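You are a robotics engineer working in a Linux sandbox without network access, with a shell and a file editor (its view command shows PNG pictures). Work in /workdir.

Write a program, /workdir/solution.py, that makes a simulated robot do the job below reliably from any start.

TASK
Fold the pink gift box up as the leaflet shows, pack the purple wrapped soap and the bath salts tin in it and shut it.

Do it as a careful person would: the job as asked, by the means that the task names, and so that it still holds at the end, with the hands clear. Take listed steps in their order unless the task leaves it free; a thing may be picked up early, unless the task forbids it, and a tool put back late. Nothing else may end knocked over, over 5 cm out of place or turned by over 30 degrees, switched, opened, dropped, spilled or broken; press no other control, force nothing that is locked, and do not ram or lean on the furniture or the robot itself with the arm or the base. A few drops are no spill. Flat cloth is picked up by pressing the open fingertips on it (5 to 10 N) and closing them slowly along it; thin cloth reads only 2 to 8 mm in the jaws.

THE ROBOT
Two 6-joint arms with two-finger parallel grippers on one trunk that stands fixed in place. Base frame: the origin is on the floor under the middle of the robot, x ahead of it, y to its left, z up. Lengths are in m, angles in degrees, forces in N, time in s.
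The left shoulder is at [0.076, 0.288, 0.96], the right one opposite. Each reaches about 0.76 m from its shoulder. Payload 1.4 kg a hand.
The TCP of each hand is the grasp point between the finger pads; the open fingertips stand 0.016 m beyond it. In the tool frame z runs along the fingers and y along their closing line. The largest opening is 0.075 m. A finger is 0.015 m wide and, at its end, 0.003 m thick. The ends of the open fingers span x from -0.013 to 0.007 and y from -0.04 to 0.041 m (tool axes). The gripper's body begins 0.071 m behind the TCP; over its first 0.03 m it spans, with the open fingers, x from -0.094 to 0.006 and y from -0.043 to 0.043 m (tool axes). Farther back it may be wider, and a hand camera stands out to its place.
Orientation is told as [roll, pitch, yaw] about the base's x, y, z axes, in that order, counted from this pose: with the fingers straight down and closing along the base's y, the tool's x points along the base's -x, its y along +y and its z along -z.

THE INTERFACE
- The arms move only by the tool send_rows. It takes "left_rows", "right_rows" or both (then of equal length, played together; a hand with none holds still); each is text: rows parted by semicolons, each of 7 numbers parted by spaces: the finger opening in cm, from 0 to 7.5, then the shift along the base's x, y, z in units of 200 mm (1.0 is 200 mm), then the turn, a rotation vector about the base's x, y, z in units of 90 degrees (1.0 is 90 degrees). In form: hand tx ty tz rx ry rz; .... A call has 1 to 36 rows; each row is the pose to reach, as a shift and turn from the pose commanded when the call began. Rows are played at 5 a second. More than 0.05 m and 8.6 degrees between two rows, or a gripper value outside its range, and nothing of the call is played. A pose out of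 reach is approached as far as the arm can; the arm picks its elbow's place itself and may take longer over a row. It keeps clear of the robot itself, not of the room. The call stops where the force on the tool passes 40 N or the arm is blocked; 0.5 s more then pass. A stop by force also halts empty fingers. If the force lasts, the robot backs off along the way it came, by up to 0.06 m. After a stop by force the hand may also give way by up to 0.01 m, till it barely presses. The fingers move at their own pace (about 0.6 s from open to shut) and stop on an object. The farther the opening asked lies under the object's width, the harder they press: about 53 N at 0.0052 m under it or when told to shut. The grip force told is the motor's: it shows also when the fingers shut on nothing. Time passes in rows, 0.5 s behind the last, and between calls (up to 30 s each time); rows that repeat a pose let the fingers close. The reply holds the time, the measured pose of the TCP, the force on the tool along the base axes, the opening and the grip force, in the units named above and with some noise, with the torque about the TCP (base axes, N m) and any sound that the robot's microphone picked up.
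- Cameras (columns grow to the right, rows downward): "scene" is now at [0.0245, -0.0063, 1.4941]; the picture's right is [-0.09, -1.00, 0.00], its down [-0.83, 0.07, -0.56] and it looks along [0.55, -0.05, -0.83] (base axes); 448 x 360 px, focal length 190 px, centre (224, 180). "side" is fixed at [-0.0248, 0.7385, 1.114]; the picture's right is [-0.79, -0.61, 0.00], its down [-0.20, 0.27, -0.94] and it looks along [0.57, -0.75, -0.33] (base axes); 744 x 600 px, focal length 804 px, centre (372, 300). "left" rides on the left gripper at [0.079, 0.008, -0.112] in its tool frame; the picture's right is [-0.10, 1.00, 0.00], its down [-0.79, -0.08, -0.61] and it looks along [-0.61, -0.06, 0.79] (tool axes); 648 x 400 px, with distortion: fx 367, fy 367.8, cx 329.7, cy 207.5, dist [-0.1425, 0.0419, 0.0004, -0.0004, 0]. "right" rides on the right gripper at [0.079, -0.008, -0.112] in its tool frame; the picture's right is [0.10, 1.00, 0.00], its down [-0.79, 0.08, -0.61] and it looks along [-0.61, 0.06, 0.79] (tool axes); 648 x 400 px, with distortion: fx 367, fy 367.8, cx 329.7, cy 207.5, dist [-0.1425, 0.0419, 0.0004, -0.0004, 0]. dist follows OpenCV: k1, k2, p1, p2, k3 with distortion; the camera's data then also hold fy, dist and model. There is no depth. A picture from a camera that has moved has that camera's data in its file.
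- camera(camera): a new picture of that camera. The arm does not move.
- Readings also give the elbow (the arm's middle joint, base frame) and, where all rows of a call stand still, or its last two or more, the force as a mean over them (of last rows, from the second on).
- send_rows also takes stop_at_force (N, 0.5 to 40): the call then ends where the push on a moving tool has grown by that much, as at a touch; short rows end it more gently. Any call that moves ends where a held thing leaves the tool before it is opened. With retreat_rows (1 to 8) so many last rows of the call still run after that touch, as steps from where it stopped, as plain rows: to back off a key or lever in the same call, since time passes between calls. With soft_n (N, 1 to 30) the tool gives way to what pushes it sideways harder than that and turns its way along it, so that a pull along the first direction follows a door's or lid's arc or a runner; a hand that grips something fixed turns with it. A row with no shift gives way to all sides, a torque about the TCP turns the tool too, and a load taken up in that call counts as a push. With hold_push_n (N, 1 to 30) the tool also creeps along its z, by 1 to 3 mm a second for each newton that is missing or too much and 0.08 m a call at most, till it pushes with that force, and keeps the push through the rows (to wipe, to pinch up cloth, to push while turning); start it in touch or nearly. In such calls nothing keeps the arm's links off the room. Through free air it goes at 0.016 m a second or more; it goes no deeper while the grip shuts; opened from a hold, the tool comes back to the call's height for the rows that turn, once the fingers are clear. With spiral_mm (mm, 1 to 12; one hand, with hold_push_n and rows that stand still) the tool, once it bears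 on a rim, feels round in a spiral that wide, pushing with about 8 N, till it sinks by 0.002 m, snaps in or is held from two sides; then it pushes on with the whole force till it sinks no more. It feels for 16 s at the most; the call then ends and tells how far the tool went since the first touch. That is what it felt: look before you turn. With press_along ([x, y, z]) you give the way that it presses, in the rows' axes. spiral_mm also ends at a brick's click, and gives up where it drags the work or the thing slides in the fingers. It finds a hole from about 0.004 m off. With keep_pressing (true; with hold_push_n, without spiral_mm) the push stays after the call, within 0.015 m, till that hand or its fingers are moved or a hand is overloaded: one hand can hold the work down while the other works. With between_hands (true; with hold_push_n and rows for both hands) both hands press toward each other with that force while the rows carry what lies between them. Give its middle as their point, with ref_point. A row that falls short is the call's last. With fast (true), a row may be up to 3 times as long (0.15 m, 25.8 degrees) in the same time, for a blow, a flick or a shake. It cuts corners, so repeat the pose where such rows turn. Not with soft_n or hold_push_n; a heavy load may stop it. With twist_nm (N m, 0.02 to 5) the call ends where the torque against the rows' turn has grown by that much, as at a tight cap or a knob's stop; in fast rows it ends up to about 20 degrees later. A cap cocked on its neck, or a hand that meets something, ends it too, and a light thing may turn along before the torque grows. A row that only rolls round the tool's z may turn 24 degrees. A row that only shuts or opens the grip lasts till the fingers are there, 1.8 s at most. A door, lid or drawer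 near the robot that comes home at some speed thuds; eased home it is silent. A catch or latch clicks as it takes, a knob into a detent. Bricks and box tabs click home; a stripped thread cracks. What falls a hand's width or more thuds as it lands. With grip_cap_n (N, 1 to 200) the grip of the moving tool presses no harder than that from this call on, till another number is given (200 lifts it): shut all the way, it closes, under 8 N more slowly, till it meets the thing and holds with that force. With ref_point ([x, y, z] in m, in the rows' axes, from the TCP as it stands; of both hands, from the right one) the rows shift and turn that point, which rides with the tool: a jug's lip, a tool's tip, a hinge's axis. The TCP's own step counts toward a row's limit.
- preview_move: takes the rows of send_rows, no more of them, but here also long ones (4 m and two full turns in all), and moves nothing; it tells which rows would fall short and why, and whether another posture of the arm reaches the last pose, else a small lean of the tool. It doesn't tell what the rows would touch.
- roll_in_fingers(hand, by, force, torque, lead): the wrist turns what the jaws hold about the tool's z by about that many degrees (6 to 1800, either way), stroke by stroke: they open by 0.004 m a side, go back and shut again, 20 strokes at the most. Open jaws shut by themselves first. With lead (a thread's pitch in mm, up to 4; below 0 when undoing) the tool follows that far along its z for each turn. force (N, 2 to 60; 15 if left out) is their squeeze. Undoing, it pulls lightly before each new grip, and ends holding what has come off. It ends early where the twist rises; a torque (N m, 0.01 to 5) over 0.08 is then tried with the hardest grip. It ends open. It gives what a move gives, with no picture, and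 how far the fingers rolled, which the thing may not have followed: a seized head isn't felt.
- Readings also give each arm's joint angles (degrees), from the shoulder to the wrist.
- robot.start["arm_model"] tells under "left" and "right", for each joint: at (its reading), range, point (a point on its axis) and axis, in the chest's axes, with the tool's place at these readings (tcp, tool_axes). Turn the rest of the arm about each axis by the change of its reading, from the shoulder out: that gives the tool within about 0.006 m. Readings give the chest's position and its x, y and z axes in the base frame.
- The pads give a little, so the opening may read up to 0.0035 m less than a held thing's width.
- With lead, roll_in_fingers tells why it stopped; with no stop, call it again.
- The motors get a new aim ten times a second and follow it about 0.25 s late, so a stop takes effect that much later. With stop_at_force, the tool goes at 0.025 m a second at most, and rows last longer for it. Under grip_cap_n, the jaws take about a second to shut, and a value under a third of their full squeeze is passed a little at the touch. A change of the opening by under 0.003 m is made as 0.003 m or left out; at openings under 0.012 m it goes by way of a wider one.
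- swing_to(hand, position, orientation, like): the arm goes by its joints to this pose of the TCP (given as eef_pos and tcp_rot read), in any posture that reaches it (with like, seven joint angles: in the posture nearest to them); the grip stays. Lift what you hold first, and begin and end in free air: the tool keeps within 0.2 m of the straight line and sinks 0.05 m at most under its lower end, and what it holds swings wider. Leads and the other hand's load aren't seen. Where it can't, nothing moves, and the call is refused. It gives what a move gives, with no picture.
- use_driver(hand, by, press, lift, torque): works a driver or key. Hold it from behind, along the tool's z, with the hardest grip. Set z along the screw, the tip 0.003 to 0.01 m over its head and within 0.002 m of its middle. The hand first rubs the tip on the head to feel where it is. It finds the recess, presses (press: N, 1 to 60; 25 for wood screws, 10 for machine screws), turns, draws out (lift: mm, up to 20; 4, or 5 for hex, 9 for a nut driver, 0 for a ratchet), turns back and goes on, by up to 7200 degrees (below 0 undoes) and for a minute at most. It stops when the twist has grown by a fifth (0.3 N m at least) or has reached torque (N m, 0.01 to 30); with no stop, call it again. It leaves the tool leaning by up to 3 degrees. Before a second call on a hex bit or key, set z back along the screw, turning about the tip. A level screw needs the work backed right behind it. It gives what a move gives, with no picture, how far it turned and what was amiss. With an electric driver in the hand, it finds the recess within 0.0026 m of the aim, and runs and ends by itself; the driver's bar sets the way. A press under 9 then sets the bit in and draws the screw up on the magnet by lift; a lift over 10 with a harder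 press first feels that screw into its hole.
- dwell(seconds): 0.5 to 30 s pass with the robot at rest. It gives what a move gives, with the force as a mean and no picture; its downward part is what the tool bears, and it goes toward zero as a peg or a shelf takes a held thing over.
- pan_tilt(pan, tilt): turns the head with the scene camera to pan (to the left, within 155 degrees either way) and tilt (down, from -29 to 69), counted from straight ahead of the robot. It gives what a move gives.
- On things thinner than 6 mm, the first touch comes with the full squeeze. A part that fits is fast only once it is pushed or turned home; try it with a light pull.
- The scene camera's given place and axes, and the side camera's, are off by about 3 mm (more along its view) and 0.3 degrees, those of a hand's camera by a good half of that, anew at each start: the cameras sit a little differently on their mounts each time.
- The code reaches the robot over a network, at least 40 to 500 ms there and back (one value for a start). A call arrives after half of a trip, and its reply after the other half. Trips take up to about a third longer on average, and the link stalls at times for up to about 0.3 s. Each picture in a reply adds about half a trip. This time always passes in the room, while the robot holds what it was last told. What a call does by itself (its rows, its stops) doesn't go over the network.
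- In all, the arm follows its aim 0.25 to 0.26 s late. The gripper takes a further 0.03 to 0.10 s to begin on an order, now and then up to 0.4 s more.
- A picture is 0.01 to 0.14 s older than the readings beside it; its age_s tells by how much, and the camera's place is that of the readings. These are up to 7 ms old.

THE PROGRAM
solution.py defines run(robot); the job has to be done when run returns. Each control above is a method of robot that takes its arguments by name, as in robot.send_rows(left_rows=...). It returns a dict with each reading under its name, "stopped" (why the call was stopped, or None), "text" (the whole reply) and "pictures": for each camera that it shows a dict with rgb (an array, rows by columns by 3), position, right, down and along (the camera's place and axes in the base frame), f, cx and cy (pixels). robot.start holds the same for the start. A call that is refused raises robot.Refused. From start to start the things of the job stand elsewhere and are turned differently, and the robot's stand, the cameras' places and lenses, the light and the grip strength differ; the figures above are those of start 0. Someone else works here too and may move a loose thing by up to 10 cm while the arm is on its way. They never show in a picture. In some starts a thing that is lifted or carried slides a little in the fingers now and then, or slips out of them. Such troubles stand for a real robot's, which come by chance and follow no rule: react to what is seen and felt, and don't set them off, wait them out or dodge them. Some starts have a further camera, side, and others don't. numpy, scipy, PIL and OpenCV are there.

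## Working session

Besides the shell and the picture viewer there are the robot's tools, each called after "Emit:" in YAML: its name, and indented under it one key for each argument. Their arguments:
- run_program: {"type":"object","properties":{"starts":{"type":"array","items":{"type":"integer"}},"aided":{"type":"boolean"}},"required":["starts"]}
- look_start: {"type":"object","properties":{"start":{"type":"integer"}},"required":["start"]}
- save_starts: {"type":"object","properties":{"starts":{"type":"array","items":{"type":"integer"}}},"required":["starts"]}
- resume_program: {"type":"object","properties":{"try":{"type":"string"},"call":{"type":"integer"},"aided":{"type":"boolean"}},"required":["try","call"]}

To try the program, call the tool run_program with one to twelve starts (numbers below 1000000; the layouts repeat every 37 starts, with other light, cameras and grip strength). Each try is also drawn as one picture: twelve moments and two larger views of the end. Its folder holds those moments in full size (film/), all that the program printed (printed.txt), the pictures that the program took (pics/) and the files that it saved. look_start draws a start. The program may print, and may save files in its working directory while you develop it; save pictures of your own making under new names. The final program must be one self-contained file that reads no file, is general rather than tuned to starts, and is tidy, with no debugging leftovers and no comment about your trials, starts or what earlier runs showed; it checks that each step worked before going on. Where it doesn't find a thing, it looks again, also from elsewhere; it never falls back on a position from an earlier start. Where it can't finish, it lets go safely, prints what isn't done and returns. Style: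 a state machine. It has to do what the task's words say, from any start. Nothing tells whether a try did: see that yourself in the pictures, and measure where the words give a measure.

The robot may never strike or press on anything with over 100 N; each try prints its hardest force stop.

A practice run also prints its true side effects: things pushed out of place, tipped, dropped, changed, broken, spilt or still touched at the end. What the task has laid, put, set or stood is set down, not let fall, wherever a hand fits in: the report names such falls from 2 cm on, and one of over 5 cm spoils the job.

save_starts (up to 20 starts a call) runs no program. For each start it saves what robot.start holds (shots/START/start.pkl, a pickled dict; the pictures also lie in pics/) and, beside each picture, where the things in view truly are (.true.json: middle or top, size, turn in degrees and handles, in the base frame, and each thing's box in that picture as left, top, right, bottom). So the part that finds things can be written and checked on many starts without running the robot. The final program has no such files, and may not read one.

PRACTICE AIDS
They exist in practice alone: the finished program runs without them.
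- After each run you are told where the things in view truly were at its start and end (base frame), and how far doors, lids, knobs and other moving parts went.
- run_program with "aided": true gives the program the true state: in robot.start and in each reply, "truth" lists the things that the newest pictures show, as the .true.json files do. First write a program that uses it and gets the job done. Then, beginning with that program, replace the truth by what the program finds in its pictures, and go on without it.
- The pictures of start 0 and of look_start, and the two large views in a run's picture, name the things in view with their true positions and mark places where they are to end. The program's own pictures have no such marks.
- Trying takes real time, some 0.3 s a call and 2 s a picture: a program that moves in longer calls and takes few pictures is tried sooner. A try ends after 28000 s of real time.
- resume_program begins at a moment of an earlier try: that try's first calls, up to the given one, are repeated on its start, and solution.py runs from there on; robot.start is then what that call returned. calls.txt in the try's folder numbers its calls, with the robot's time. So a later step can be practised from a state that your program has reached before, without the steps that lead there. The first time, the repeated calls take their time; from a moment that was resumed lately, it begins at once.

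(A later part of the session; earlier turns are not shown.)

```bash
cd /workdir; cat src/70_skills.py
```

```text
# ---------------------------------------------------------------- holding and moving the box
# A skill gives plans: the ways of its worker and its holder, then those of later steps that should suit the same place.
# An option o has a flip (which finger is the inner one), a tilt along its crease and a place y (mm) on it.

FLIPS = (1, -1)
TILTS = (-30, -15, 0, 15, 30)


def astride(H, o, plane, point, at=TIP):
    """The tool in a plane that stands on the crease H, with its point at on point (mm outward + 1j mm upward)."""
    F, tilt = bend(plane)[:3, :3], way(o.tilt)
    z, y = -(tilt.real * F[:, 0] + tilt.imag * F[:, 1]), o.flip * F[:, 2]
    R = H[:3, :3] @ np.array([np.cross(y, z), y, z]).T
    return frame(R, apply(H, np.array([point.real, o.y, point.imag]) * MM) - R @ at)


def inner_tip(o, opening):
    return TIP + EY * o.flip * opening / 2


def tip_at(R, point):
    return frame(R, point - R @ TIP)


@functools.cache
def postures():
    return [(lean, turn(np.radians(lean) * np.array([d.real, d.imag, 0])) @ turn(EZ * roll) @ DOWN)
            for lean in (0, 14, 28, 40, 52) for d in way(np.arange(16 if lean else 1) * 22.5) for roll in np.arange(12) * np.pi / 6]


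def fingertip_options():
    """Orientations, in the box's frame, for pushing with the shut fingertips."""
    return [SimpleNamespace(R=R, cost=lean / 300) for lean, R in postures()]


def side_options(sides, places, tilts=(-40, -20, 0, 20, 40)):
    """Grips on side walls. Places and tilts count toward the lid."""
    options = choices(side=sides, flip=FLIPS, tilt=tilts, y=places)
    for o in options:
        o.cost, rearward = abs(o.tilt) / 200, CREASES[o.side][1, 1]
        o.tilt, o.y = o.tilt * rearward, o.y * rearward
    return options


def on_side(box, o):
    return astride(box.hinge(o.side), o, box.angle[o.side], 30 * way(box.angle[o.side]))


def side_ways(options, boxes):
    """Ways to grip a side and keep it while the box passes through these states."""
    def trace(o):
        poses = [on_side(box, o) for box in boxes]
        o.support = apply(poses[0], TIP)
        return [backed(poses[0], 0.045), *poses]

    return Ways(options, trace, [boxes[0], *boxes], 0.026, touch=SIDES)


def take_hold(bench, o, pose_on, opening=0.028):
    bench.approach(o.arm, backed(pose_on(bench.box, o), 0.045), opening)
    o.arm.go(pose_on(bench.box, o), step=0.012, hold=1)
    o.arm.settle(1, 0.0015)
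    o.arm.go(Key(opening=0.0), hold=3)


def let_go(arm, opening=0.022):
    arm.go(Key(opening=opening, push=NONE), hold=2)
    arm.go(backed(arm.aim(), 0.05), step=0.015)


def servo(rig, goals, trims, rounds=3, within=0.003):
    """Moves arms to their keys, and trims their pushes till their fingertips are there."""
    for _ in range(rounds):
        rig.move({arm: [key._replace(push=key.push + trims[arm])] for arm, key in goals.items()}, step=0.004)
        if max(np.linalg.norm(arm.miss()) for arm in goals) < within:
            break
        for arm in goals:
            trims[arm] = np.clip(trims[arm] + arm.miss() * [120, 120, 300], -4, 4)


class Carry:
    """Slides the box over the table, by a side wall or, while it is flat, under the open fingertips."""

    @staticmethod
    def pressing(box, o):
        R = box.place[:3, :3] @ turn(EZ * np.radians(o.roll)) @ turn(EY * np.radians(o.lean)) @ DOWN
        return tip_at(R, box.point(0, 0, 1.5))

    def grips(self, box):
        sides = [name for name in SIDES if box.angle[name] > 60]
        if sides:
            return side_ways(side_options(sides, (0,)), [box])

        def trace(o):
            o.side, o.cost, o.support = None, abs(o.lean) / 150, box.point(0, 0, 0)
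            return [self.pressing(box, o)]

        return Ways(choices(roll=range(0, 360, 30), lean=(-40, -20, 0, 20, 40)), trace, [box], 0.075, touch=('base',))

    def do(self, bench, o):
        arm = o.arm
        if o.side:
            take_hold(bench, o, on_side)
            pose = arm.aim()
            arm.go(*(raised(move @ pose, 0.003) for move in o.moves), o.moves[-1] @ pose, step=0.015, turn_step=3.5, carrying=True)
            let_go(arm)
        else:
            bench.approach(arm, raised(self.pressing(bench.box, o), 0.06), 0.075)
            pose = self.pressing(bench.box, o)
            arm.go(raised(pose, 0.01), step=0.015)
            arm.go(pose, Key(push=-9 * EZ), step=0.004)
            drags = np.diff([apply(move @ pose, TIP) for move in o.moves], axis=0)
            arm.go(*(Key(move @ pose, push=-9 * EZ + 3 * drag / (np.linalg.norm(drag) + 0.003))
                     for move, drag in zip(o.moves[1:], drags)), step=0.012, turn_step=2.5, hold=1)
            bench.box = bench.box.at(shift(-arm.miss() * [1, 1, 0]) @ bench.box.place)
            arm.go(Key(arm.pose(), push=-4 * EZ), Key(push=NONE), raised(arm.pose(), 0.07), step=0.015)
        bench.box = bench.box.at(o.moves[-1] @ bench.box.place)


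# ---------------------------------------------------------------- folding

class Lift:
    """One hand pins the card. The other bears on a flap's edge with a finger pad, lifts it and pushes it upright."""
    PATIENCE = 6

    def __init__(self, name):
        self.name, self.label = name, f'lift the {name}'
        self.length, self.places, _ = Stroke.FLAPS[name.split()[-1]]

    def bearing(self, box, o, angle, off=0):
        """The outer fingertip at the flap's edge, or lower on its back once that is steep; off (mm) stands it away."""
        edge = (self.length - 1.5j) * way(angle)
        tip = edge - 1j * way(-7) * min(np.interp(angle, (0, 40, 60), (0, 0, 18)) + self.length * way(box.angle[self.name]).imag, max(18, 0))
        opening = np.interp(angle, (50, 80), (50, 20)) * MM
        pose = astride(box.hinge(self.name), o, 83, tip + off, inner_tip(o, -opening))
        return Key(pose, opening)

    def pinning(self, box, o, height=0):
        return tip_at(box.place[:3, :3] @ o.R, apply(box.hinge(self.name), np.array([-o.behind, o.y, 1.5 + height]) * MM))

    def plans(self, bench):
        box = bench.box
        start = box.angle[self.name]

        def lift(o):
            o.cost, o.support = abs(o.tilt) / 100 + abs(o.y) / 500, apply(box.hinge(self.name), np.array([self.length + 10, o.y, 0]) * MM)
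            return [self.bearing(box, o, angle, off).pose for angle, off in ((start, 10 + 40j), (start, 10), (50, 0), (95, 0))]

        def pin(o):
            o.support = apply(self.pinning(box, o), TIP)
            return [self.pinning(box, o, 60), self.pinning(box, o)]

        worker = Ways(choices(flip=FLIPS, tilt=TILTS, y=self.places), lift, [box] * 4, 0.035, skip=family(self.name) | {parent(self.name)})
        pins = [SimpleNamespace(R=o.R, cost=2 * o.cost + behind / 1000, behind=behind, y=0) for o in fingertip_options()[::2] for behind in (60, 80)]
        return [[worker, Ways(pins, pin, [box] * 2, 0.0, touch=(parent(self.name),))]]

    def do(self, bench, o, holder):
        arm, other = o.arm, holder.arm
        bench.approach(other, self.pinning(bench.box, holder, 60), 0.0)
        other.go(self.pinning(bench.box, holder, 8), step=0.02)
        other.go(self.pinning(bench.box, holder), Key(push=-20 * EZ), step=0.004)
        start = bench.box.angle[self.name]
        bench.approach(arm, *self.bearing(bench.box, o, start, 10 + 40j)[:2])
        box = bench.box
        start, (out, _, up) = box.angle[self.name], box.hinge(self.name)[:3, :3].T
        bench.expect({self.name: 48}, high=20)
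        arm.contact = inner_tip(o, -0.05)
        arm.go(self.bearing(box, o, start, 10 + 6j), step=0.015)
        arm.go(self.bearing(box, o, start, 10), Key(push=-4 * up), self.bearing(box, o, start), step=0.004)
        NOTE('near', self, bench, o)

        def keys(angle):
            push = way(angle) * (np.interp(angle, (35, 65), (-CONFIG.get('N', 9), 0)) + 0.05j * (angle - start))
            push = push.real * out + push.imag * up
            return {arm: [self.bearing(box, o, angle)._replace(push=push)], other: [Key(push=-20 * EZ - 0.5 * out * (push @ out))]}

        bench.rig.move({arm: [Key(push=-CONFIG.get('N', 9) * out - 4 * up)], other: keys(start)[other]}, hold=1)
        NOTE('bear', self, bench, o)
        for angle in np.linspace(start, 95, 12)[1:]:
            bench.rig.move(keys(angle), step=0.004)
            NOTE(f'{angle:.0f}', self, bench, o)
        bench.rig.wait(10)
        bench.rig.move({arm: [self.bearing(box, o, 55)._replace(push=NONE)], other: [Key(push=-20 * EZ)]}, step=0.01)
        arm.go(self.bearing(box, o, 45, 12), self.bearing(box, o, 45, 12 + 45j), step=0.012)
        other.go(Key(push=NONE), self.pinning(box, holder, 60), step=0.02)


class Stroke:
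    """Pins the card with one fingertip and bends a flap up and over with the other.

    A flap springs back by about half, so each stroke takes it further than the last.
    """
    # Length of the flap, places along it, and how far it must go over in order to rest where it should.
    FLAPS = {'side': (51.2, (-40, 0, 40), 137), 'wing': (43.4, (-12, 0, 12), 166), 'flap': (42.4, (-20, 0, 20), 108)}
    PATIENCE = 10

    def __init__(self, name):
        self.name, self.label = name, f'fold the {name}'
        self.length, self.places, self.top = self.FLAPS[name.split()[-1]]

    def behind(self, start):
        """How far behind the crease the pin stands (mm)."""
        return min(52, 67.5 - self.length * way(start).real)

    def path(self, start, most):
        """The flap's angle, the hand's lean and its opening (mm). The flap's edge sticks to the pad till it stands upright."""
        def edge(angle):
            return (self.length - 1.5j) * way(angle) + self.behind(start) - 1.5j

        def sticking(angle):
            return np.degrees(np.angle(edge(angle)) - np.arcsin(min(1, bite / abs(edge(angle)))))

        bite, top, path = (edge(start) * way(2.4)).imag, self.top, []
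        slides = sticking(90) < 25
        if not slides:
            top = max(angle for angle in np.arange(start, 96) if sticking(angle) <= most)
        for angle in np.linspace(start, top, int((top - start) / 5) + 2):
            lean = max(sticking(min(angle, 90)), min(most, angle - 80)) if slides else sticking(angle)
            opening = (edge(angle) * way(-lean)).real
            if angle > 100 and opening < 7:
                break
            if angle > 90 + lean:
                opening = (self.behind(start) * way(angle).imag + 1.5 + 1.5 * way(angle).real) / way(angle - lean).imag
            path.append((angle, lean, opening))
        return path

    def pinned(self, box, o, lean, opening, height=0):
        point = -self.behind(box.angle[self.name]) + (1.5 + height) * 1j
        return astride(box.hinge(self.name), o, 90 + lean, point, inner_tip(o, opening * MM))

    def ways(self, box):
        start = box.angle[self.name]
        paths = {most: self.path(start, most) for most in (28, 35, 42)}
        reach = max(path[-1][0] for path in paths.values())

        def trace(o):
            path = paths[o.most]
            o.cost = abs(o.tilt) / 100 + abs(o.y) / 500 + abs(o.most - 35) / 140 + (reach - path[-1][0]) / 25
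            o.support = apply(box.hinge(self.name), np.array([-self.behind(start), o.y, 0]) * MM)
            return [self.pinned(box, o, *path[0][1:], 30 + self.length * way(start).imag),
                    *(self.pinned(box, o, *path[i][1:]) for i in (0, len(path) // 2, -1))]

        return Ways(choices(flip=FLIPS, tilt=TILTS, y=self.places, most=paths), trace, [box] * 4, 0.07,
                    skip=family(self.name) | {parent(self.name)})

    def plans(self, bench):
        box = bench.box
        later = [box.bent({self.name: 45})] if box.angle[self.name] < 35 else []
        return [[self.ways(state)] for state in (box, *later)]

    def do(self, bench, o):
        arm, start = o.arm, bench.box.angle[self.name]
        _, lean, opening = self.path(start, o.most)[0]
        wide = min(74.5, opening + 7)
        bench.approach(arm, self.pinned(bench.box, o, lean, wide, 30 + self.length * way(start).imag), wide * MM)
        box = bench.box
        path, pinned = self.path(box.angle[self.name], o.most), functools.partial(self.pinned, box, o)
        (_, lean, opening), (top, last_lean, last_opening) = path[0], path[-1]
        squeeze = 8 if top < 96 else 0
        bench.expect({self.name: top * (0.45 if squeeze else 0.57)}, high=25)
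        arm.go(pinned(lean, wide, 8), step=0.015, hold=1)
        arm.settle()
        arm.contact = inner_tip(o, 0.024)
        arm.go(pinned(lean, wide), Key(push=-18 * EZ), step=0.004)
        arm.go(Key(pinned(lean, opening), (opening - squeeze) * MM), hold=4, grip_cap_n=12 if squeeze else 200)
        arm.contact = inner_tip(o, np.mean(path, 0)[2] * MM)
        arm.go(*(Key(pinned(lean, opening), (opening - squeeze) * MM) for _, lean, opening in path[1:]), step=0.02, turn_step=8, hold=2)
        if not squeeze:
            bench.rig.wait(15)
        back = np.linspace((last_lean, last_opening), (min(last_lean, 12), 74), 9)[1:]
        arm.go(*(Key(pinned(lean, opening), opening * MM) for lean, opening in back), Key(push=NONE),
               raised(pinned(*back[-1]), 0.07), grip_cap_n=200)


class Ear:
    """One hand holds the opposite side while the other turns an ear in."""
    PATIENCE = 4

    def __init__(self, name, top):
        self.name, self.top, self.label = name, top, f'fold the {name}'

    def on_ear(self, box, o, angle=None):
        angle = box.angle[self.name] if angle is None else angle
        return astride(box.hinge(self.name), o, angle, 38 * way(angle))

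    def plans(self, bench):
        box, up = bench.box, np.sign(bench.box.hinge(self.name)[2, 1])
        angles = np.linspace(box.angle[self.name], self.top, 6)

        def trace(o):
            o.cost = abs(o.tilt * up - 85) / 100
            poses = [self.on_ear(box, o, angle) for angle in angles]
            return [backed(poses[0], 0.045), *poses]

        worker = Ways(choices(flip=FLIPS, tilt=up * np.array([55, 65, 75, 85, 95, 105, 115]), y=[3 * up]), trace, [box] * 7, 0.02,
                      skip=(self.name, parent(self.name)))
        opposite = [side for side in SIDES if side != parent(self.name)]
        return [[worker, side_ways(side_options(opposite, (-25, 0, 20)), [box])]]

    def do(self, bench, o, holder):
        take_hold(bench, holder, on_side)
        take_hold(bench, o, self.on_ear, 0.024)
        box, rest = bench.box, 0.55 * self.top
        bench.expect({self.name: rest}, high=20)
        o.arm.go(*(self.on_ear(box, o, angle) for angle in np.linspace(box.angle[self.name], self.top, 30)[1:]), hold=1)
        bench.rig.wait(15)
        o.arm.go(*(self.on_ear(box, o, angle) for angle in np.linspace(self.top, rest, 12)[1:]))
        let_go(o.arm, 0.02)
        let_go(holder.arm)


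class RollFront:
    """Raises the front wall and rolls it over the ears, in one sweep of a fingertip."""
    label, PATIENCE = 'roll the front wall in', 4
    ROLLED = dict(zip(FRONT, (90, 73, 105)))

    def __init__(self):
        # The inner fingertip's place (mm), the hand's plane, its opening (mm) and its push, all round the front crease.
        self.under = [(135 + 40j, 55, 0, 0), (115 + 14j, 55, 0, 0), (88 + 8j, 55, 0, 0)]
        self.up = [((90 - 3j) * way(a), 55 + 35 * max(0, a - 30) / 60, 0, 2.2j * way(a)) for a in range(15, 91, 15)]
        self.over = [(51.1j + 6.7 * way(90 + a / 2) + (36 - 3j) * way(90 + a), 90, opening, 5j * way(90 + a))
                     for a, opening in zip(range(15, 151, 15), (20, 40, 55, 55, 55, 55, 55, 51, 43, 33))]

    @staticmethod
    def key(H, o, point, plane, opening, push):
        pose = astride(H, o, plane, point, inner_tip(o, (opening + 3) * MM))
        return Key(pose, opening * MM, H[:3, :3] @ [np.real(push), 0, np.imag(push)])

    def plans(self, bench):
        box = bench.box
        sweep = [self.under[0], self.under[2], self.up[2], self.up[5], self.over[3], self.over[6], (-10 + 16j, 90, 7, 0)]

        def trace(o):
            o.cost = abs(o.tilt) / 100 + abs(o.y) / 200
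            return [self.key(box.hinge('front wall'), o, *step).pose for step in sweep]

        worker = Ways(choices(flip=FLIPS, tilt=TILTS, y=(-30, -15, 0, 15, 30)), trace, [box] * len(sweep), 0.045,
                      skip=(*FRONT, *FRONT_EARS, 'base'))
        upright = box.bent(dict.fromkeys(SIDES, 89))
        states = [box, upright.bent({'base': 10}), upright.bent({**dict.fromkeys(FRONT_EARS, 90), 'front wall': 90, 'wall top': 90, 'inner wall': 0})]
        return [[worker, side_ways(side_options(SIDES, (0, 10, 20)), states)]]

    def do(self, bench, o, holder):
        arm, other = o.arm, holder.arm
        take_hold(bench, holder, on_side)
        bench.box = bench.box.bent({holder.side: 89})
        other.go(Key(on_side(bench.box, holder), push=-2 * EZ), step=0.005)
        bench.approach(arm, self.key(bench.box.hinge('front wall'), o, 150 + 60j, 55, 0, 0).pose, 0.0)
        box, level, held = bench.box, other.aim(), other.pose()
        bench.expect({**self.ROLLED, **dict.fromkeys(FRONT_EARS + SIDES, 88)}, dict(zip(FRONT, (51, 46, 61))), dict(zip(FRONT, (45, 5, 5))),
                     dict.fromkeys(FRONT, 0), low=-10, high=10)

        def keys(steps):
            moved = other.pose() @ inv(held) @ box.place
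            H = box.at(lying(*moved[:2, 3], heading(moved))).hinge('front wall')
            return [self.key(H, o, *step) for step in steps]

        under = keys(self.under)
        other.go(box.bent({'base': 10}).frames['base'] @ inv(box.frames['base']) @ level, turn_step=3, hold=1)
        arm.go(*under, step=0.012)
        other.go(level, Key(push=-10 * EZ), turn_step=3)
        arm.go(*keys(self.up), step=0.008)
        arm.go(*keys(self.over[:6]), step=0.008, hold=1)
        down = 5
        for point, plane, opening, _ in self.over[6:]:
            for _ in range(5):
                arm.go(*keys([(point, plane, opening, -1j * down)]), step=0.008, hold=1)
                if arm.miss()[2] > -0.004:
                    break
                down = min(down + 3, 18)
            down = min(down, 8)
        arm.go(*keys([(-10 + 16j, 90, 7, -4j)]), step=0.004)
        arm.go(Key(opening=0.0, push=NONE), hold=4)
        let_go(arm, 0.03)
        let_go(other)
        moved = other.pose() @ shift(EZ * 0.05) @ inv(held) @ box.place
        bench.box = bench.box.at(lying(*moved[:2, 3], heading(moved)))


class LockFront:
    """Squeezes the rolled wall till its tabs find their slots, then presses them home."""
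    label, PATIENCE = 'click the front wall home', 5

    @staticmethod
    def pose(box, o, point):
        return astride(box.hinge('front wall'), o, 90, point)

    def plans(self, bench):
        def trace(o):
            o.cost, o.support = abs(o.tilt) / 50, bench.box.point(0, -67, 0)
            return [self.pose(bench.box, o, -4 + height * 1j) for height in (90, 55, 12)]

        return [[Ways(choices(flip=FLIPS, tilt=TILTS, y=[0]), trace, [bench.box] * 3, 0.03, skip=FRONT + FRONT_EARS)]]

    def do(self, bench, o):
        arm, rig = o.arm, bench.rig
        bench.approach(arm, self.pose(bench.box, o, -4 + 90j), 0.036)
        pose, rig.heard = functools.partial(self.pose, bench.box, o), ''
        bench.expect(dict.fromkeys(FRONT, 90), RollFront.ROLLED, dict(zip(FRONT, (51, 46, 61))), low=-20, high=20)
        arm.go(pose(-4 + 60j), pose(-4 + 12j), step=0.012, hold=1)
        arm.settle()
        for force in (15, 25):
            arm.go(Key(opening=0.0), hold=8, grip_cap_n=force)
            arm.go(Key(push=-10 * EZ), hold=2)
            arm.go(Key(push=NONE), Key(opening=0.024), hold=2)
        arm.go(pose(-4 + 70j), Key(opening=0.0), hold=3, step=0.015, grip_cap_n=200)
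        arm.go(pose(-5 + 60j), hold=1)
        arm.settle()
        arm.go(pose(-5 + 54j), step=0.003)
        for force in (10, 18, 26):
            arm.go(Key(push=-force * EZ), hold=2)
        arm.go(Key(push=NONE), pose(-5 + 100j))
        bench.clicks += rig.heard.count('click')


class RaiseBack:
    """Folds the back wall up by pinning the lid and tipping the rest over onto it. The lid stays flat for its own folds."""
    label, PATIENCE = 'fold the back wall up', 4

    @staticmethod
    def tipped(box, angle):
        return box.bent({'base': angle, 'back wall': 0, 'lid': 0})

    def pushing(self, box, o, angle, off=0):
        R = box.place[:3, :3] @ turn(-EX * np.radians(0.4 * angle)) @ o.R
        return tip_at(R, self.tipped(box, angle).behind('front wall', 0, -107.5, off))

    @staticmethod
    def pinning(box, o, height=0):
        return tip_at(box.place[:3, :3] @ o.R, box.point(0, 200, 1.5 + height, 'lid'))

    def plans(self, bench):
        box = bench.box
        angles = np.linspace(box.angle['base'] + box.angle['back wall'], 90, 5)

        def pin(o):
            o.support = box.point(0, 200, 0)
            return [self.pinning(box, o, 60), self.pinning(self.tipped(box, 90), o)]

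        worker = Ways(fingertip_options(), lambda o: [self.pushing(box, o, angles[0], 25), *(self.pushing(box, o, a) for a in angles)],
                      [self.tipped(box, a) for a in (angles[0], *angles)], 0.0, touch=FRONT)
        return [[worker, Ways(fingertip_options()[::2], pin, [box, self.tipped(box, 90)], 0.0, touch=('lid',))]]

    def do(self, bench, o, holder):
        arm, other = o.arm, holder.arm
        bench.approach(other, self.pinning(bench.box, holder, 60), 0.0)
        box = bench.box
        start = box.angle['base'] + box.angle['back wall']
        states = [box.bent({'back wall': box.angle['back wall'] * t, 'lid': box.angle['lid'] * t}) for t in (1, 0.7, 0.4, 0)]
        other.go(self.pinning(box, holder, 8), step=0.02)
        other.go(*(self.pinning(state, holder) for state in states), Key(push=-15 * EZ), step=0.005)
        bench.box = self.tipped(box, start)
        bench.approach(arm, self.pushing(box, o, start, 25), 0.0)
        box = bench.box
        bench.fixed['back wall'] = 0
        bench.expect({'base': 50, 'lid': 1}, {'base': 0, 'back wall': 40, 'lid': 3}, low=-20, high=20)

        def key(angle):
            return Key(self.pushing(box, o, angle), push=self.tipped(box, angle).frames['base'][:3, 1] * (1 + 5 * angle / 90))

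        arm.go(*(key(angle) for angle in np.linspace(start, 90, 10)), step=0.01)
        servo(bench.rig, {arm: key(91)}, {arm: NONE}, 5)
        bench.rig.wait(25)
        arm.go(*(Key(self.pushing(box, o, angle), push=NONE) for angle in (80, 65, 50, 40)), self.pushing(box, o, 40, 30), step=0.01)
        other.go(Key(push=NONE), self.pinning(box, holder, 60), step=0.02)


class SetDown:
    """Stands the tipped box on its base again."""
    label, PATIENCE = 'stand the box on its base', 3

    @staticmethod
    def states(box, count):
        return [box.bent({'base': box.angle['base'] * (1 - t), 'back wall': box.angle['base'] * t}) for t in np.linspace(0, 1, count)]

    def plans(self, bench):
        return [[side_ways(side_options(SIDES, (-20, 0), (-45, -35, -25, -15)), self.states(bench.box, 3))]]

    def do(self, bench, o):
        take_hold(bench, o, on_side)
        states = self.states(bench.box, 8)
        bench.fixed['base'], bench.box = 0, states[-1]
        bench.expect({name: bench.box.angle[name] for name in ('back wall', 'lid')}, states[0].angle, low=-20, high=10)
        o.arm.go(*(on_side(state, o) for state in states[1:]), turn_step=3, hold=1)
        let_go(o.arm)
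```

```bash
cd /workdir; cat src/60_bench.py src/80_job.py
```

```text
# ---------------------------------------------------------------- keeping track of the box

WOBBLE = 0.002, 0.5
RANGES = {name: (-6, 120) for name in PANELS}


def convincing(fit):
    return fit.count > 50 and fit.share > 0.6 and not fit.missed


class Bench:
    """The workplace: the arms, the furniture, the box as it was last seen, and the looking that keeps them known."""

    def __init__(self, rig):
        self.rig, self.arms, self.planner = rig, rig.arms, None
        self.box, self.gifts = Box(np.eye(4)), gifts()
        # Hinges that rest on the table or are locked, and the ranges of those that were moved since the last look.
        self.fixed, self.unsure, self.guesses = dict(self.box.angle), {}, []
        self.clicks, self.packed, self.hunted = 0, [], None
        self.random = np.random.default_rng(0)

    def survey(self, pan):
        """Finds the furniture and the box with the head's camera."""
        self.rig.call('pan_tilt', pan=pan, tilt=57)
        view = self.rig.picture()
        table, sure = find_table([view])
        leaflet, sure_too = find_leaflet([view], table)
        view.hide(leaflet_corners(leaflet), 1)
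        tray, _ = find_tray([view], table @ shift((0.18, -0.1, 0)), (0.18, 0.45))
        fit = max((find_box(view, box, table) for box in [self.box, *self.guesses]), key=lambda fit: fit.score)
        if min(sure, sure_too) < 0.4 or fit.count < 40 or fit.share < 0.4:
            raise Setback('the table, the leaflet or the box is not to be seen')
        self.planner, self.box = Planner(self.rig, table, leaflet, tray), self.box.at(fit.box.place)

    def travel(self, arm, pose, opening=None):
        """Takes an arm through free air to a pose."""
        arm.chain, arm.contact = arm.calibrated or arm.chain, TIP
        opening = arm.opening if opening is None else opening
        path = self.planner.path(arm, pose, max(opening, arm.width()), self.box)
        keys = [Key(pose, opening, NONE) for pose in arm.chain.poses(path)]
        if arm.load is not None:
            return arm.go(*keys, step=0.02, carrying=True)
        arm.go(*keys, step=0.04, turn_step=7.5, grip_cap_n=200)
        if arm.adrift and self.planner.free_room(arm, arm.goal[None], opening, self.box)[0] > 0.8:
            arm.swing(pose)

    def park(self, *arms):
        for arm in arms:
            if steps_in(gap(arm.aim(), HOME[arm.hand]), 0.03, 10) > 1:
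                self.travel(arm, HOME[arm.hand])

    def release(self):
        """Sets down what a hand carries, eases off, opens the fingers and backs both hands away from the card."""
        for arm in self.arms.values():
            with contextlib.suppress(Setback):
                if arm.load is not None and arm.width() > 0.03:
                    arm.go(raised(arm.aim(), TABLE + 0.006 - apply(arm.aim(), arm.load)[:, 2].min()), step=0.005, stop_at_force=8)
            arm.load = None
            if self.planner and self.planner.free_room(arm, arm.goal[None], arm.opening, self.box)[0] < 1:
                with contextlib.suppress(Setback):
                    arm.go(Key(arm.pose(), min(arm.width() + 0.015, 0.075), NONE), hold=2, grip_cap_n=200)
                with contextlib.suppress(Setback):
                    arm.go(raised(backed(arm.aim(), 0.04), 0.02), raised(backed(arm.aim(), 0.04), 0.05), step=0.012)

    def clear_hands(self):
        for arm in self.arms.values():
            with contextlib.suppress(Setback):
                self.park(arm)

    def locked(self):
        """Whether the front wall's tabs have clicked and it stands as it should. From then on it holds the sides too."""
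        angle = self.box.angle
        if self.clicks and angle['front wall'] > 83 and abs(angle['wall top'] + angle['inner wall'] - 179) < 15:
            self.fixed.update(zip(FRONT, (89.5, 85, 94)), **dict.fromkeys(FRONT_EARS, 90), **dict.fromkeys(SIDES, 89))
            self.box = self.box.bent(self.fixed)
            return True
        self.clicks = 0
        return False

    def holds(self, gift):
        x, y, _ = np.abs(apply(inv(self.box.place), gift.place[:3, 3]))
        return x < 0.06 and y < 0.045

    def find(self, gift):
        """Looks for a gift where it was, then on the tray, in the box and round these."""
        things, self.hunted = self.planner.things, None
        spots = [place[:3, 3] for place in (gift.place, things['tray'].pose, self.box.place) if place is not None]
        spots += [spots[-2] + d for d in ring(0.12, 5)] + [spots[-1] + d for d in ring(0.17, 5)]
        things.pop(gift.name, None)
        gift.place, views = None, []
        while spots:
            spot = np.r_[spots.pop(0)[:2], TABLE + 0.023]
            plans = [view for arm in self.arms.values() if arm.calibrated for view in self.viewpoints(arm, spot, 0.2, 0.3, 20)]
            if not plans:
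                continue
            views.append(self.take(max(plans, key=lambda view: 3 * self.shows(view, spot) - 0.12 * view.distance)))
            found = gift.find(views[-1:], spot, 0.2)
            if found is not None and self.shows(views[-1], found[:3, 3]) < 0.8 and gift.place is None:
                spots.insert(0, found[:3, 3])
                gift.place = found
            elif found is not None:
                gift.place = found
                self.packed = [other for other in self.gifts if (self.holds(gift) if other is gift else other in self.packed)]
                if gift not in self.packed:
                    things[gift.name] = gift.block()
                return
        raise Setback(f'the {gift.name} is not to be seen')

    def shows(self, view, spot):
        """How well a view shows the surroundings of a spot: from 0 to 1."""
        pixels, depth = view.project(spot + ring(0.045, 12))
        unhidden = self.box.cast(view.pose[:3, 3], view.rays(pixels))[0] * depth < 1
        return np.mean(view.read(view.clear, pixels) * unhidden) * min(1, 0.3 + unit(view.pose[:3, 3] - spot)[2])

    def other(self, arm):
        return self.arms[OTHER[arm.hand]]

    def hinges(self, free=3.0):
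        """How far each hinge may be from the angle that it is believed to have."""
        return {name: 8.0 if name in self.unsure else 0.7 if name in self.fixed else free for name in PANELS}

    def expect(self, angles, *guesses, low=-30, high=30):
        """Notes the angles that hinges should have after a step, and others that they may have if it failed."""
        for name, angle in angles.items():
            self.fixed.pop(name, None)
            self.unsure[name] = max(min(angle + low, self.box.angle[name] - 6), -6), angle + high
        self.box, self.guesses = self.box.bent(angles), [self.box.bent(guess) for guess in guesses]

    def approach(self, arm, pose, opening):
        """Brings a hand near the card, makes sure that the card is still there, and corrects the arm by what it sees."""
        self.travel(arm, pose, opening)
        self.glance(arm)

    def glance(self, arm):
        view = arm.picture()
        fit = refine([view], self.box, 0.0015, self.hinges(1.5), WOBBLE)
        if fit.expected > 40 and fit.share < 0.45:
            raise Setback('the box is not as it was')
        arm.chain = arm.chain.adjusted(0, fit.views[0].pose @ inv(view.pose))
        self.box = fit.box.bent(self.fixed)

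    def viewpoints(self, arm, target, near=0.17, far=0.32, count=40):
        """Postures in free air from which the arm's camera sees a point, and the views from them."""
        draw, n = self.random.uniform, 30 * count
        lean = np.radians(draw(0, 45, n)) * way(draw(0, 360, n))
        R = (Rotation.from_rotvec(np.c_[lean.real, lean.imag, np.zeros(n)]) * Rotation.from_rotvec(draw(0, 2 * np.pi, (n, 1)) * EZ)).as_matrix() @ DOWN
        spot = apply(arm.lens, np.c_[draw(-0.35, 0.35, n), draw(-0.35, -0.05, n), np.ones(n)] * draw(near, far, (n, 1)))
        poses = np.tile(np.eye(4), (n, 1, 1))
        poses[:, :3, :3], poses[:, :3, 3] = R, target - np.einsum('nij,nj->ni', R, spot)
        joints, ease = arm.chain.ease(poses)
        joints = joints[(ease > 0.5) & (poses[:, 2, 3] > TABLE + 0.09)][:3 * count]
        if len(joints):
            joints = joints[self.planner.free_room(arm, joints, 0.075, self.box) > 1.2][:count]
        return [self.view_from(arm, posture) for posture in joints]

    @staticmethod
    def view_from(arm, joints):
        view = copy.copy(arm.sight)
        view.arm, view.joints, view.pose = arm, joints, arm.chain.poses(joints)[0] @ arm.lens
        view.distance = np.abs(joints - arm.goal) @ [1, 1, 1, 0.5, 0.5, 0.3]
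        return view

    def take(self, plan):
        """Takes the picture that a planned view stands for."""
        if plan.distance > 0.01:
            self.travel(plan.arm, plan.arm.chain.poses(plan.joints)[0], 0.0)
        return plan.arm.picture()

    def calibrate(self, arm):
        """Fits the offsets of an arm's joints, its place and its camera's mount to pictures of the box."""
        self.park(self.other(arm))
        seen, tried, values = [], [], np.zeros(18)
        for _ in range(14):
            target = self.box.rim[self.random.integers(len(RIM.point))] * 0.4 + self.box.rim.mean(0) * 0.6
            plans = self.viewpoints(arm, target, *((0.17, 0.32) if seen else (0.27, 0.38)))
            if not plans:
                continue
            plan = max(plans, key=lambda view: min(len(view.edges(self.box, 3).depth), 45 if seen else 999) / 30 - 0.15 * view.distance
                       + min((np.linalg.norm((view.joints - joints) * [2, 2, 2, 1, 1, 0.5]) for joints in tried), default=0))
            tried.append(plan.joints)
            fit = self.register(self.take(plan), 0.03 if len(seen) > 1 else 0.07)
            if fit.count > 50 and fit.share > 0.65:
                seen.append(fit)
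                values, misfits = fit_arm(arm, seen, values, self.box.place[:3, 3])
                if np.sum(misfits < 3) >= 8:
                    arm.calibrated = arm.chain
                    return
        arm.chain, arm.lens = arm.nominal, arm.mount
        raise Setback(f'the {arm.hand} arm could not be calibrated')

    def register(self, view, reach):
        """Fits the pose of a view that may be far off to the box."""
        found = copy.copy(view)
        found.pose = self.box.place @ inv(relocate([view], self.box, reach, 12).place) @ view.pose
        fits = [refine([start], self.box, 1e-5, self.hinges(1.0), (0.02, 4), (30, 20, 12, 8, 5, 3)) for start in (view, found)]
        return max(fits, key=lambda fit: fit.score)

    def look(self):
        """Takes pictures, each from where it tells the most, till the box is known again."""
        arms, views, known = [arm for arm in self.arms.values() if arm.calibrated], [], 0
        for arm in arms:
            arm.chain = arm.calibrated
        wanted = np.r_[np.repeat([0.001, 0.001, 0.007], 1), np.radians([1.5 if name in self.unsure else 4 for name in PANELS])]
        prior = np.diag(spreads(0.02, self.hinges(), WOBBLE)[:OWN] ** -2.0)
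        for attempt in range(6):
            moved = np.isin(RIM.panel, [PANELS.index(name) for name in self.unsure or PANELS])
            plans = [self.view_from(arm, arm.goal) for arm in arms if not views]
            plans += [view for arm in arms for view in self.viewpoints(arm, self.box.rim[moved].mean(0) * 0.6 + self.box.rim.mean(0) * 0.4, count=20)]
            if not plans:
                continue
            gains = [foreseen(view, self.box, WOBBLE) for view in plans]
            doubts = [np.sqrt(np.diag(np.linalg.inv(prior + known + gain))) for gain, _ in gains]
            worth = [np.log(min(count, 130) + 1) - np.log(np.maximum(doubt / wanted, 1)).sum() - 0.12 * view.distance - 0.3 * (view.distance > 0.01)
                     for view, doubt, (_, count) in zip(plans, doubts, gains)]
            views = views[-3:] + [self.take(plans[np.argmax(worth)])]
            known = known * 0.7 + gains[np.argmax(worth)][0]
            fit = self.explain(views)
            if fit.count > 50 and fit.share > 0.6:
                self.box = fit.box.bent({name: angle for name, angle in self.fixed.items() if abs(fit.box.angle[name] - angle) < 12})
                if (convincing(fit) or attempt > 2) and (max((fit.doubt[name] for name in self.unsure), default=0) < 2.5 or attempt > 1):
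                    self.fixed = {name: angle for name, angle in self.fixed.items() if self.box.angle[name] == angle}
                    self.unsure, self.guesses = {}, []
                    return
        raise Setback('the box is lost')

    def explain(self, views):
        """The state of the box that agrees best with the views."""
        def polished(box, slide=0.005):
            return refine(views, box, slide, self.hinges(), WOBBLE)

        def scanned(fit, ranges):
            box = fit.box
            for name in PANELS:
                if name in ranges:
                    box = scan(fit.views, box, name, *ranges[name])
            return max(fit, polished(box), key=lambda fit: fit.score)

        best, moving = None, set().union(*map(family, self.unsure)) if len(self.unsure) < 3 else ()
        for reach, swing in ((0, 0), (0.03, 12), (0.13, 45)):
            for box in [self.box, *(guess.at(self.box.place) for guess in self.guesses)]:
                fit = scanned(polished(relocate(views, box, reach, swing, skip=moving) if reach else box), self.unsure)
                best = fit if best is None or fit.score > best.score else best
            if best.missed and best.share > 0.5:
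                best = scanned(best, {name: RANGES[name] for name in best.missed if name not in ('base', 'wall top')})
            if convincing(best):
                break
        return best


def fit_arm(arm, fits, values, centre):
    """Sets the arm's calibration by the fitted poses of its views; gives the values and each view's misfit."""
    def use(x):
        arm.chain = arm.nominal.adjusted(x[:6], shift(x[12:15]) @ about(centre, x[15:]))
        arm.lens = frame(turn(x[9:12]), x[6:9]) @ arm.mount

    def misfits(x):
        use(x)
        return np.einsum('nij,nj->ni', weights, [gap(fit.views[0].pose, pose) for fit, pose in zip(fits, arm.chain.poses(joints) @ arm.lens)])

    joints, prior = np.array([fit.views[0].joints for fit in fits]), np.repeat([0.05, 0.05, 0.002, 0.005, 0.012, 0.015], 3)
    unmodelled = np.diag(np.repeat([0.0008, 0.003], 3) ** 2)
    weights = np.array([np.linalg.inv(np.linalg.cholesky(fit.covariance[OWN:, OWN:] + unmodelled)) for fit in fits])
    values = least_squares(lambda x: np.r_[misfits(x).ravel(), x / prior], values, loss='soft_l1', f_scale=2, x_scale=prior).x
    return values, np.sqrt(np.mean(misfits(values) ** 2, 1))
# ---------------------------------------------------------------- the state machine

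class Job:
    """Each state is a method that returns the next state."""

    def __init__(self, robot):
        self.bench = Bench(Rig(robot))
        self.tries, self.met = collections.Counter(), set()
        self.skills, self.skill, self.picks, self.leg = [], None, None, None
        self.legs = self.setbacks = self.surveys = 0

    def run(self):
        state = self.start
        while state:
            try:
                state = state()
            except Setback as setback:
                print(f'Setback: {setback}')
                self.setbacks += 1
                state = self.give_up if self.setbacks > 30 else self.survey if state in (self.start, self.survey, self.look) else self.recover

    def start(self):
        for arm in self.bench.arms.values():
            arm.swing(HOME[arm.hand])
        return self.survey

    def survey(self):
        bench = self.bench
        self.surveys += 1
        if self.surveys > 8:
            return self.give_up
        if bench.planner:
            bench.clear_hands()
        bench.survey((4, -12, 18)[(self.surveys - 1) % 3])
        if not any(arm.calibrated for arm in bench.arms.values()):
            bench.calibrate(bench.arms['left' if bench.box.place[1, 3] > 0 else 'right'])
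        return self.look

    def look(self):
        self.bench.look()
        if self.bench.hunted:
            self.bench.find(self.bench.hunted)
        return self.choose

    def folded(self, name, good, enough, patience):
        """Whether a fold will do: it should rest at good, but after some tries or once it has done so, enough is enough."""
        angle = self.bench.box.angle[name]
        if angle >= good or angle >= enough and (name in self.met or self.tries[f'fold the {name}'] >= patience):
            self.met.add(name)
            return True
        return False

    def bend(self, name):
        return Lift(name) if self.bench.box.angle[name] < 36 else Stroke(name)

    def open_steps(self):
        """The skills that would further the first step of the leaflet that is not done."""
        bench, angle = self.bench, self.bench.box.angle
        if not bench.locked():
            if angle['front wall'] > 80 and angle['wall top'] + angle['inner wall'] > 150:
                return [LockFront()]
            return ([self.bend(name) for name in SIDES if not self.folded(name, 76, 55, 6)]
                    or [Ear(name, 108) for name in FRONT_EARS if not self.folded(name, 48, 38, 2)]
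                    + [Ear(name, 160) for name in BACK_EARS if not self.folded(name, 83, 62, 2)]
                    or [RollFront()])
        on_lid = ([self.bend(name) for name in WINGS if not self.folded(name, 87, 80, 7)]
                  or [self.bend(name) for name in ['flap'] if not self.folded(name, 50, 40, 6)])
        if on_lid:
            return on_lid if angle['base'] > 25 else [RaiseBack()]
        if angle['base'] > 10:
            return [SetDown()]
        loose = [gift for gift in bench.gifts if gift not in bench.packed]
        for gift in loose:
            if gift.place is None:
                bench.find(gift)
        if loose:
            packs = [Pack(gift) for gift in loose]
            return [pack for pack in packs if any(o.cost < 0.9 for o in pack.takes(bench))][:1] or [Pull(loose[0])]
        return [] if angle['back wall'] > 80 and angle['lid'] > 82 else [Shut()]

    def choose(self):
        bench = self.bench
        self.skills = self.open_steps()
        if not self.skills:
            return self.finish
        skills = [skill for skill in self.skills if self.tries[skill.label] < skill.PATIENCE]
        if not skills:
            return self.give_up
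        skills = [skill for skill in skills if self.skill and skill.label == self.skill.label] or skills
        rated = []
        for skill in skills:
            plans = skill.plans(bench)
            bests = [bench.planner.best(roles) for roles in plans]
            rated.append((sum(min(cost, 9) for cost, _ in bests), bests[0][1], skill, plans))
        rated.sort(key=lambda entry: entry[0])
        cost, self.picks, self.skill, plans = rated[0]
        if cost > 0.5 * sum(map(len, plans)) and not isinstance(self.skill, Pull) and self.legs < (2 if self.picks else 6):
            grips = Carry().grips(bench.box)
            for later, (cost, _, skill, plans) in enumerate(rated):
                self.leg = bench.planner.station(bench.box, plans, grips, min(cost, 6) - 0.1) if not (later and self.picks) else None
                if self.leg:
                    self.skill = skill
                    return self.carry
        if not self.picks:
            self.tries[self.skill.label] += 1
            raise Setback(f'no way to {self.skill.label}')
        return self.work

    def prepare(self, arms):
        """Calibrates the arms that are new to the work and parks the idle one. Tells whether the plan still holds."""
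        new = [arm for arm in arms if not arm.calibrated]
        for arm in new:
            self.bench.calibrate(arm)
        self.bench.park(*(arm for arm in self.bench.arms.values() if arm is not arms[-1]))
        return not new

    def carry(self):
        if not self.prepare([self.leg.arm]):
            return self.choose
        self.legs += 1
        Carry().do(self.bench, self.leg)
        return self.look

    def work(self):
        if not self.prepare([o.arm for o in self.picks]):
            return self.choose
        self.legs = 0
        self.tries[self.skill.label] += 1
        self.skill.do(self.bench, *self.picks)
        return self.look

    def recover(self):
        self.bench.release()
        return self.look

    def finish(self):
        self.bench.clear_hands()
        self.bench.rig.wait(20)
        self.bench.look()
        if self.open_steps():
            return self.choose
        self.bench.clear_hands()
        print('The box is folded, packed and shut.')

    def give_up(self):
        self.bench.release()
        self.bench.clear_hands()
        print('Not done:', ', '.join(skill.label for skill in self.skills) or 'finding the box', 'and all that follows.')


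def run(robot):
    Job(robot).run()
```

```bash
cd /workdir; cat src/90_dev.py dev/build.py; python3 dev/build.py state=067:28 until=ear
```

```text
# ================================================================ development hooks
import base64, io, pickle, time, zlib, traceback, os
CONFIG = {}
#CONFIG#
DEV = SimpleNamespace(out=None, calls=0, truth={}, t=0, pics=0, job=None, cpu=0, views=[])
def P(*a):
    if DEV.out is None: DEV.out = open('out.txt', 'w')
    print(f'[{DEV.calls} t{DEV.t:.0f} c{time.process_time() - DEV.cpu:.0f}]', *a, file=DEV.out, flush=True)
def fm(v): return ','.join(str(int(round(x))) for x in v)
def short(n): return n.replace('pink gift box ', '').replace('lid wing', 'wing').replace('lid flap', 'flap')
def ab(k): return ''.join(w[0] for w in k.split()) if ' ' in k else k
def angles(A): return ' '.join(f'{ab(k)}={v:.0f}' for k, v in A.items() if abs(v) > 1.5)
def true_box():
    t = DEV.truth.get('pink gift box')
    if not t: return ''
    A = {short(k): v['now'] for k, v in DEV.truth.items() if k.startswith('pink gift box ') and 'now' in v}
    return f"{fm(np.array(t['centre']) * 1000)} yaw {t['yaw']:.1f} tilt {t.get('tilt', 0):.0f} " + angles({k: A[k] for k in PANELS if k in A})
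def est_box(box): return f"{fm(box.point(0, 0, 0, 'base') * 1000)} yaw {wrapped(heading(box.place)):.1f} " + angles(box.angle)

def tru(name): return next((v['now'] for k, v in DEV.truth.items() if short(k) == name), 0)
def NOTE(s, skill, bench, o):
    if not DEV.truth: return
    arm = o.arm; H = bench.box.hinge(skill.name); z = -(H[:3, :3].T @ arm.pose()[:3, 2]); a = tru(skill.name); R = H[:3, :3].T
    tip = apply(inv(H) @ arm.pose(), arm.contact) * 1000; other = bench.other(arm)
    P(f'   {s:6} a={a:5.1f} lean {np.degrees(np.arctan2(-z[0], z[2])):5.1f} w {arm.width() * 1000:.0f} tip {tip.round(1)} bite {skill.length * way(a).imag - tip[2]:.1f} miss {fm(R @ arm.miss() * 1000)}',
      'card', fm(R @ (DEV.truth['pink gift box']['centre'] - bench.box.point(0, 0, 0, 'base')) * 1000), DEV.truth['pink gift box']['tilt'], 'F', fm(R @ bench.rig.reading[arm.hand + '_force']), 'G', fm(R @ bench.rig.reading[other.hand + '_force']), 'miss', fm(R @ other.miss() * 1000))
_call = Rig.call
def call(self, name, **k):
    try: r = _call(self, name, **k)
    except Setback as e: P('REFUSED', name, e); raise
    DEV.calls += 1; DEV.t = r.get('time', DEV.t)
    for t in r.get('truth') or []: DEV.truth[t['name']] = t
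    if name == 'camera' and CONFIG.get('pics', 1):
        for c, p in r['pictures'].items(): cv2.imwrite(f'my_{DEV.calls:04d}_{c}.jpg', p['rgb'][..., ::-1], [cv2.IMWRITE_JPEG_QUALITY, 92])
    if r.get('stopped'): P('  stopped:', r['stopped'][:90])
    if 'heard' in r['text']: P('  ', re.findall('heard:.*', r['text']))
    if 'out of reach' in r['text']: P('   out of reach')
    return r
Rig.call = call

_move = Rig.move
def move(self, keys, **k):
    f = sys._getframe(1)
    while f.f_code.co_name in ('go', 'move'): f = f.f_back
    try: _move(self, keys, **k)
    finally:
        if CONFIG.get('moves', 1) and f.f_code.co_name not in ('travel',):
            for a in keys:
                P(f"    {f.f_code.co_name}:{f.f_lineno} {a.hand[0]} miss {fm(a.miss() * 1000)} w {a.width() * 1000:.1f} push {fm(a.push)} F {fm(self.reading[a.hand + '_force'])}",
                  true_box() if CONFIG.get('moves', 1) > 1 else '')
import sys
Rig.move = move

def traced(cls, name, before=None, after=None):
    old = getattr(cls, name)
    def new(self, *a, **k):
        if before: before(self, *a, **k)
        r = old(self, *a, **k)
        if after: after(self, r, *a, **k)
        return r
    new.__name__ = name
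    setattr(cls, name, new)

def light(view):
    v = copy.copy(view); v.__dict__.pop('odds', None); v.__dict__.pop('arm', None)
    return dict(pose=v.pose, f=v.f, centre=v.centre, size=v.size, clear=cv2.imencode('.png', v.clear)[1], jpg=cv2.imencode('.jpg', v.rgb[..., ::-1], [cv2.IMWRITE_JPEG_QUALITY, 96])[1])
def keep(kind, bench, views, **more):
    if CONFIG.get('pics', 1):
        pickle.dump(dict(views=[light(v) for v in views], place=bench.box.place, angle=bench.box.angle, fixed=bench.fixed, unsure=bench.unsure,
                         guesses=[g.angle for g in bench.guesses], truth=DEV.truth, **more), open(f'v_{DEV.calls:04d}_{kind}.pkl', 'wb'))
def fit_text(f): return f'n {f.count}/{f.expected} share {f.share:.2f} score {f.score:.0f} missed {[ab(m) for m in f.missed]}'
def explained(b, f, views):
    P('  explain', len(views), fit_text(f), '|', est_box(f.box))
    keep('look', b, views, fit=(f.box.place, f.box.angle, [v.pose for v in f.views]))
traced(Bench, 'explain', None, explained)
traced(Bench, 'look', None, lambda b, r: (P('SEEN ', est_box(b.box)), P('TRUE ', true_box())))
traced(Bench, 'register', None, lambda b, f, v, reach: (P('  register', fit_text(f), fm(gap(f.views[0].pose, v.pose) * np.repeat([1000, 57.3], 3))),
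                                                      keep('reg', b, [v], fit=(f.box.place, f.box.angle, [u.pose for u in f.views]))))
traced(Bench, 'survey', None, lambda b, r, pan: P('SURVEY', est_box(b.box), '| true', true_box(), '| edge', fm(b.planner.edge[:2, 3] * 1000),
       {k: fm(t.pose[:3, 3] * 1000) for k, t in b.planner.things.items()}))
traced(Bench, 'find', None, lambda b, r, g: P('FOUND', g.name, fm(g.place[:3, 3] * 1000), round(heading(g.place)), 'packed' * (g in b.packed),
       '| true', [(fm(np.array(t['centre']) * 1000), t.get('yaw')) for k, t in DEV.truth.items() if k == g.name]))
_fit_arm = fit_arm
def fit_arm(arm, fits, values, centre):
    v, m = _fit_arm(arm, fits, values, centre)
    P('  cal', arm.hand, np.degrees(v[:6]).round(1), 'moved', fm(v[12:15] * 1000), np.degrees(v[15:]).round(1), 'misfit', m.round(1)); return v, m
_refine = refine
def refine(views, box, *a):
    f = _refine(views, box, *a)
    if sys._getframe(1).f_code.co_name == 'glance':
        P('  glance', fit_text(f), 'view', (gap(f.views[0].pose, views[0].pose) * np.repeat([1000, 57.3], 3)).round(1), 'box', fm(gap(f.box.place, box.place)[:2] * 1000))
        keep('glance', DEV.job.bench, views, fit=(f.box.place, f.box.angle, [u.pose for u in f.views]))
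    return f
def option(o): return o.arm.hand + ' ' + ' '.join(f'{k}={v:.2f}' if isinstance(v, float) else f'{k}={v}' for k, v in vars(o).items() if np.isscalar(v))
def chose(j, r):
    if r.__name__ == 'carry': P('== CARRY for', j.skill.label, option(j.leg), '->', est_box(j.bench.box.at(j.leg.moves[-1] @ j.bench.box.place))[:24])
    elif r.__name__ == 'work': P('== WORK', j.skill.label, ' | '.join(map(option, j.picks)))
    else: P('==', r.__name__)

class Saver(pickle.Pickler):
    def persistent_id(self, o):
        if o is DEV.job.bench.rig.robot: return 'robot'
        if isinstance(o, type) and globals().get(o.__name__) is o and o.__module__ == Box.__module__: return 'class ' + o.__name__
        if callable(o) and getattr(o, '__name__', '') == '<lambda>': return 'tint %d' % [g.tint for g in DEV.job.bench.gifts].index(o)
        if isinstance(o, np.ndarray) and o.size > 200000 and (o.ndim == 3 or o.dtype == np.float32): return 'none'
        if o is DEV.job.bench.rig.reading: return 'reading'
class Loader(pickle.Unpickler):
    def persistent_load(self, k):
        return {'robot': DEV.robot, 'none': None, 'reading': DEV.robot.start}[k] if ' ' not in k else globals()[k[6:]] if k[0] == 'c' else gifts()[int(k[5:])].tint
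class Stop(BaseException): pass
def choosing(j):
    if CONFIG.get('save', 1):
        b = io.BytesIO(); Saver(b).dump((j, DEV.calls, DEV.truth)); open(f'state_{DEV.calls:04d}.bin', 'wb').write(zlib.compress(b.getvalue()))
    if any(s.label.endswith(w) for w in CONFIG.get('until', []) for s in j.open_steps()) or DEV.t > CONFIG.get('time', 1e9) + DEV.t0: raise Stop
traced(Job, 'choose', choosing, chose)
_print = print
def print(*a, **k):
    if 'file' not in k: P('PRINT', *a)
    _print(*a, **k)

def run(robot):
    DEV.cpu, DEV.robot, DEV.t0 = time.process_time(), robot, robot.start.get('time', 0)
    try:
        if 'state' in CONFIG:
            DEV.job, DEV.calls, DEV.truth = Loader(io.BytesIO(zlib.decompress(base64.b64decode(CONFIG['state'])))).load()
            DEV.job.start = DEV.job.choose
            exec(CONFIG.get('patch', ''), globals(), dict(job=DEV.job, bench=DEV.job.bench))
        else:
            for t in robot.start.get('truth') or []: DEV.truth[t['name']] = t
            DEV.job = Job(robot)
        DEV.job.run()
    except Stop: P('STOP')
    except Exception: P('CRASH', traceback.format_exc()); _print('CRASH', traceback.format_exc()[-300:])
    P('END', true_box(), dict(DEV.job.tries), 'setbacks', DEV.job.setbacks)
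"""build.py [final] [key=value ...] [state=run/state_N.bin]"""
import sys, glob, base64, ast
final = 'final' in sys.argv[1:]
text = '\n\n'.join(open(f).read().strip('\n') + '\n' for f in sorted(glob.glob('/workdir/src/[1-8]*.py')))
if not final:
    cfg, extra = {}, ''
    for a in sys.argv[1:]:
        k, v = a.split('=', 1)
        if k == 'state':
            r, n = v.split(':'); v = base64.b64encode(open(glob.glob(f'/workdir/runs/{r}_*/state_{int(n):04d}.bin')[0], 'rb').read()).decode()
        elif k == 'until': v = v.split(',')
        elif k == 'extra': extra = open(f'/workdir/dev/{v}.py').read()
        elif k != 'patch': v = ast.literal_eval(v)
        cfg[k] = v
    text += open('/workdir/src/90_dev.py').read().replace('#CONFIG#', f'CONFIG = {cfg!r}') + extra
compile(text, 'solution.py', 'exec'); open('/workdir/solution.py', 'w').write(text); print(len(text.splitlines()), 'lines')
2348 lines
```

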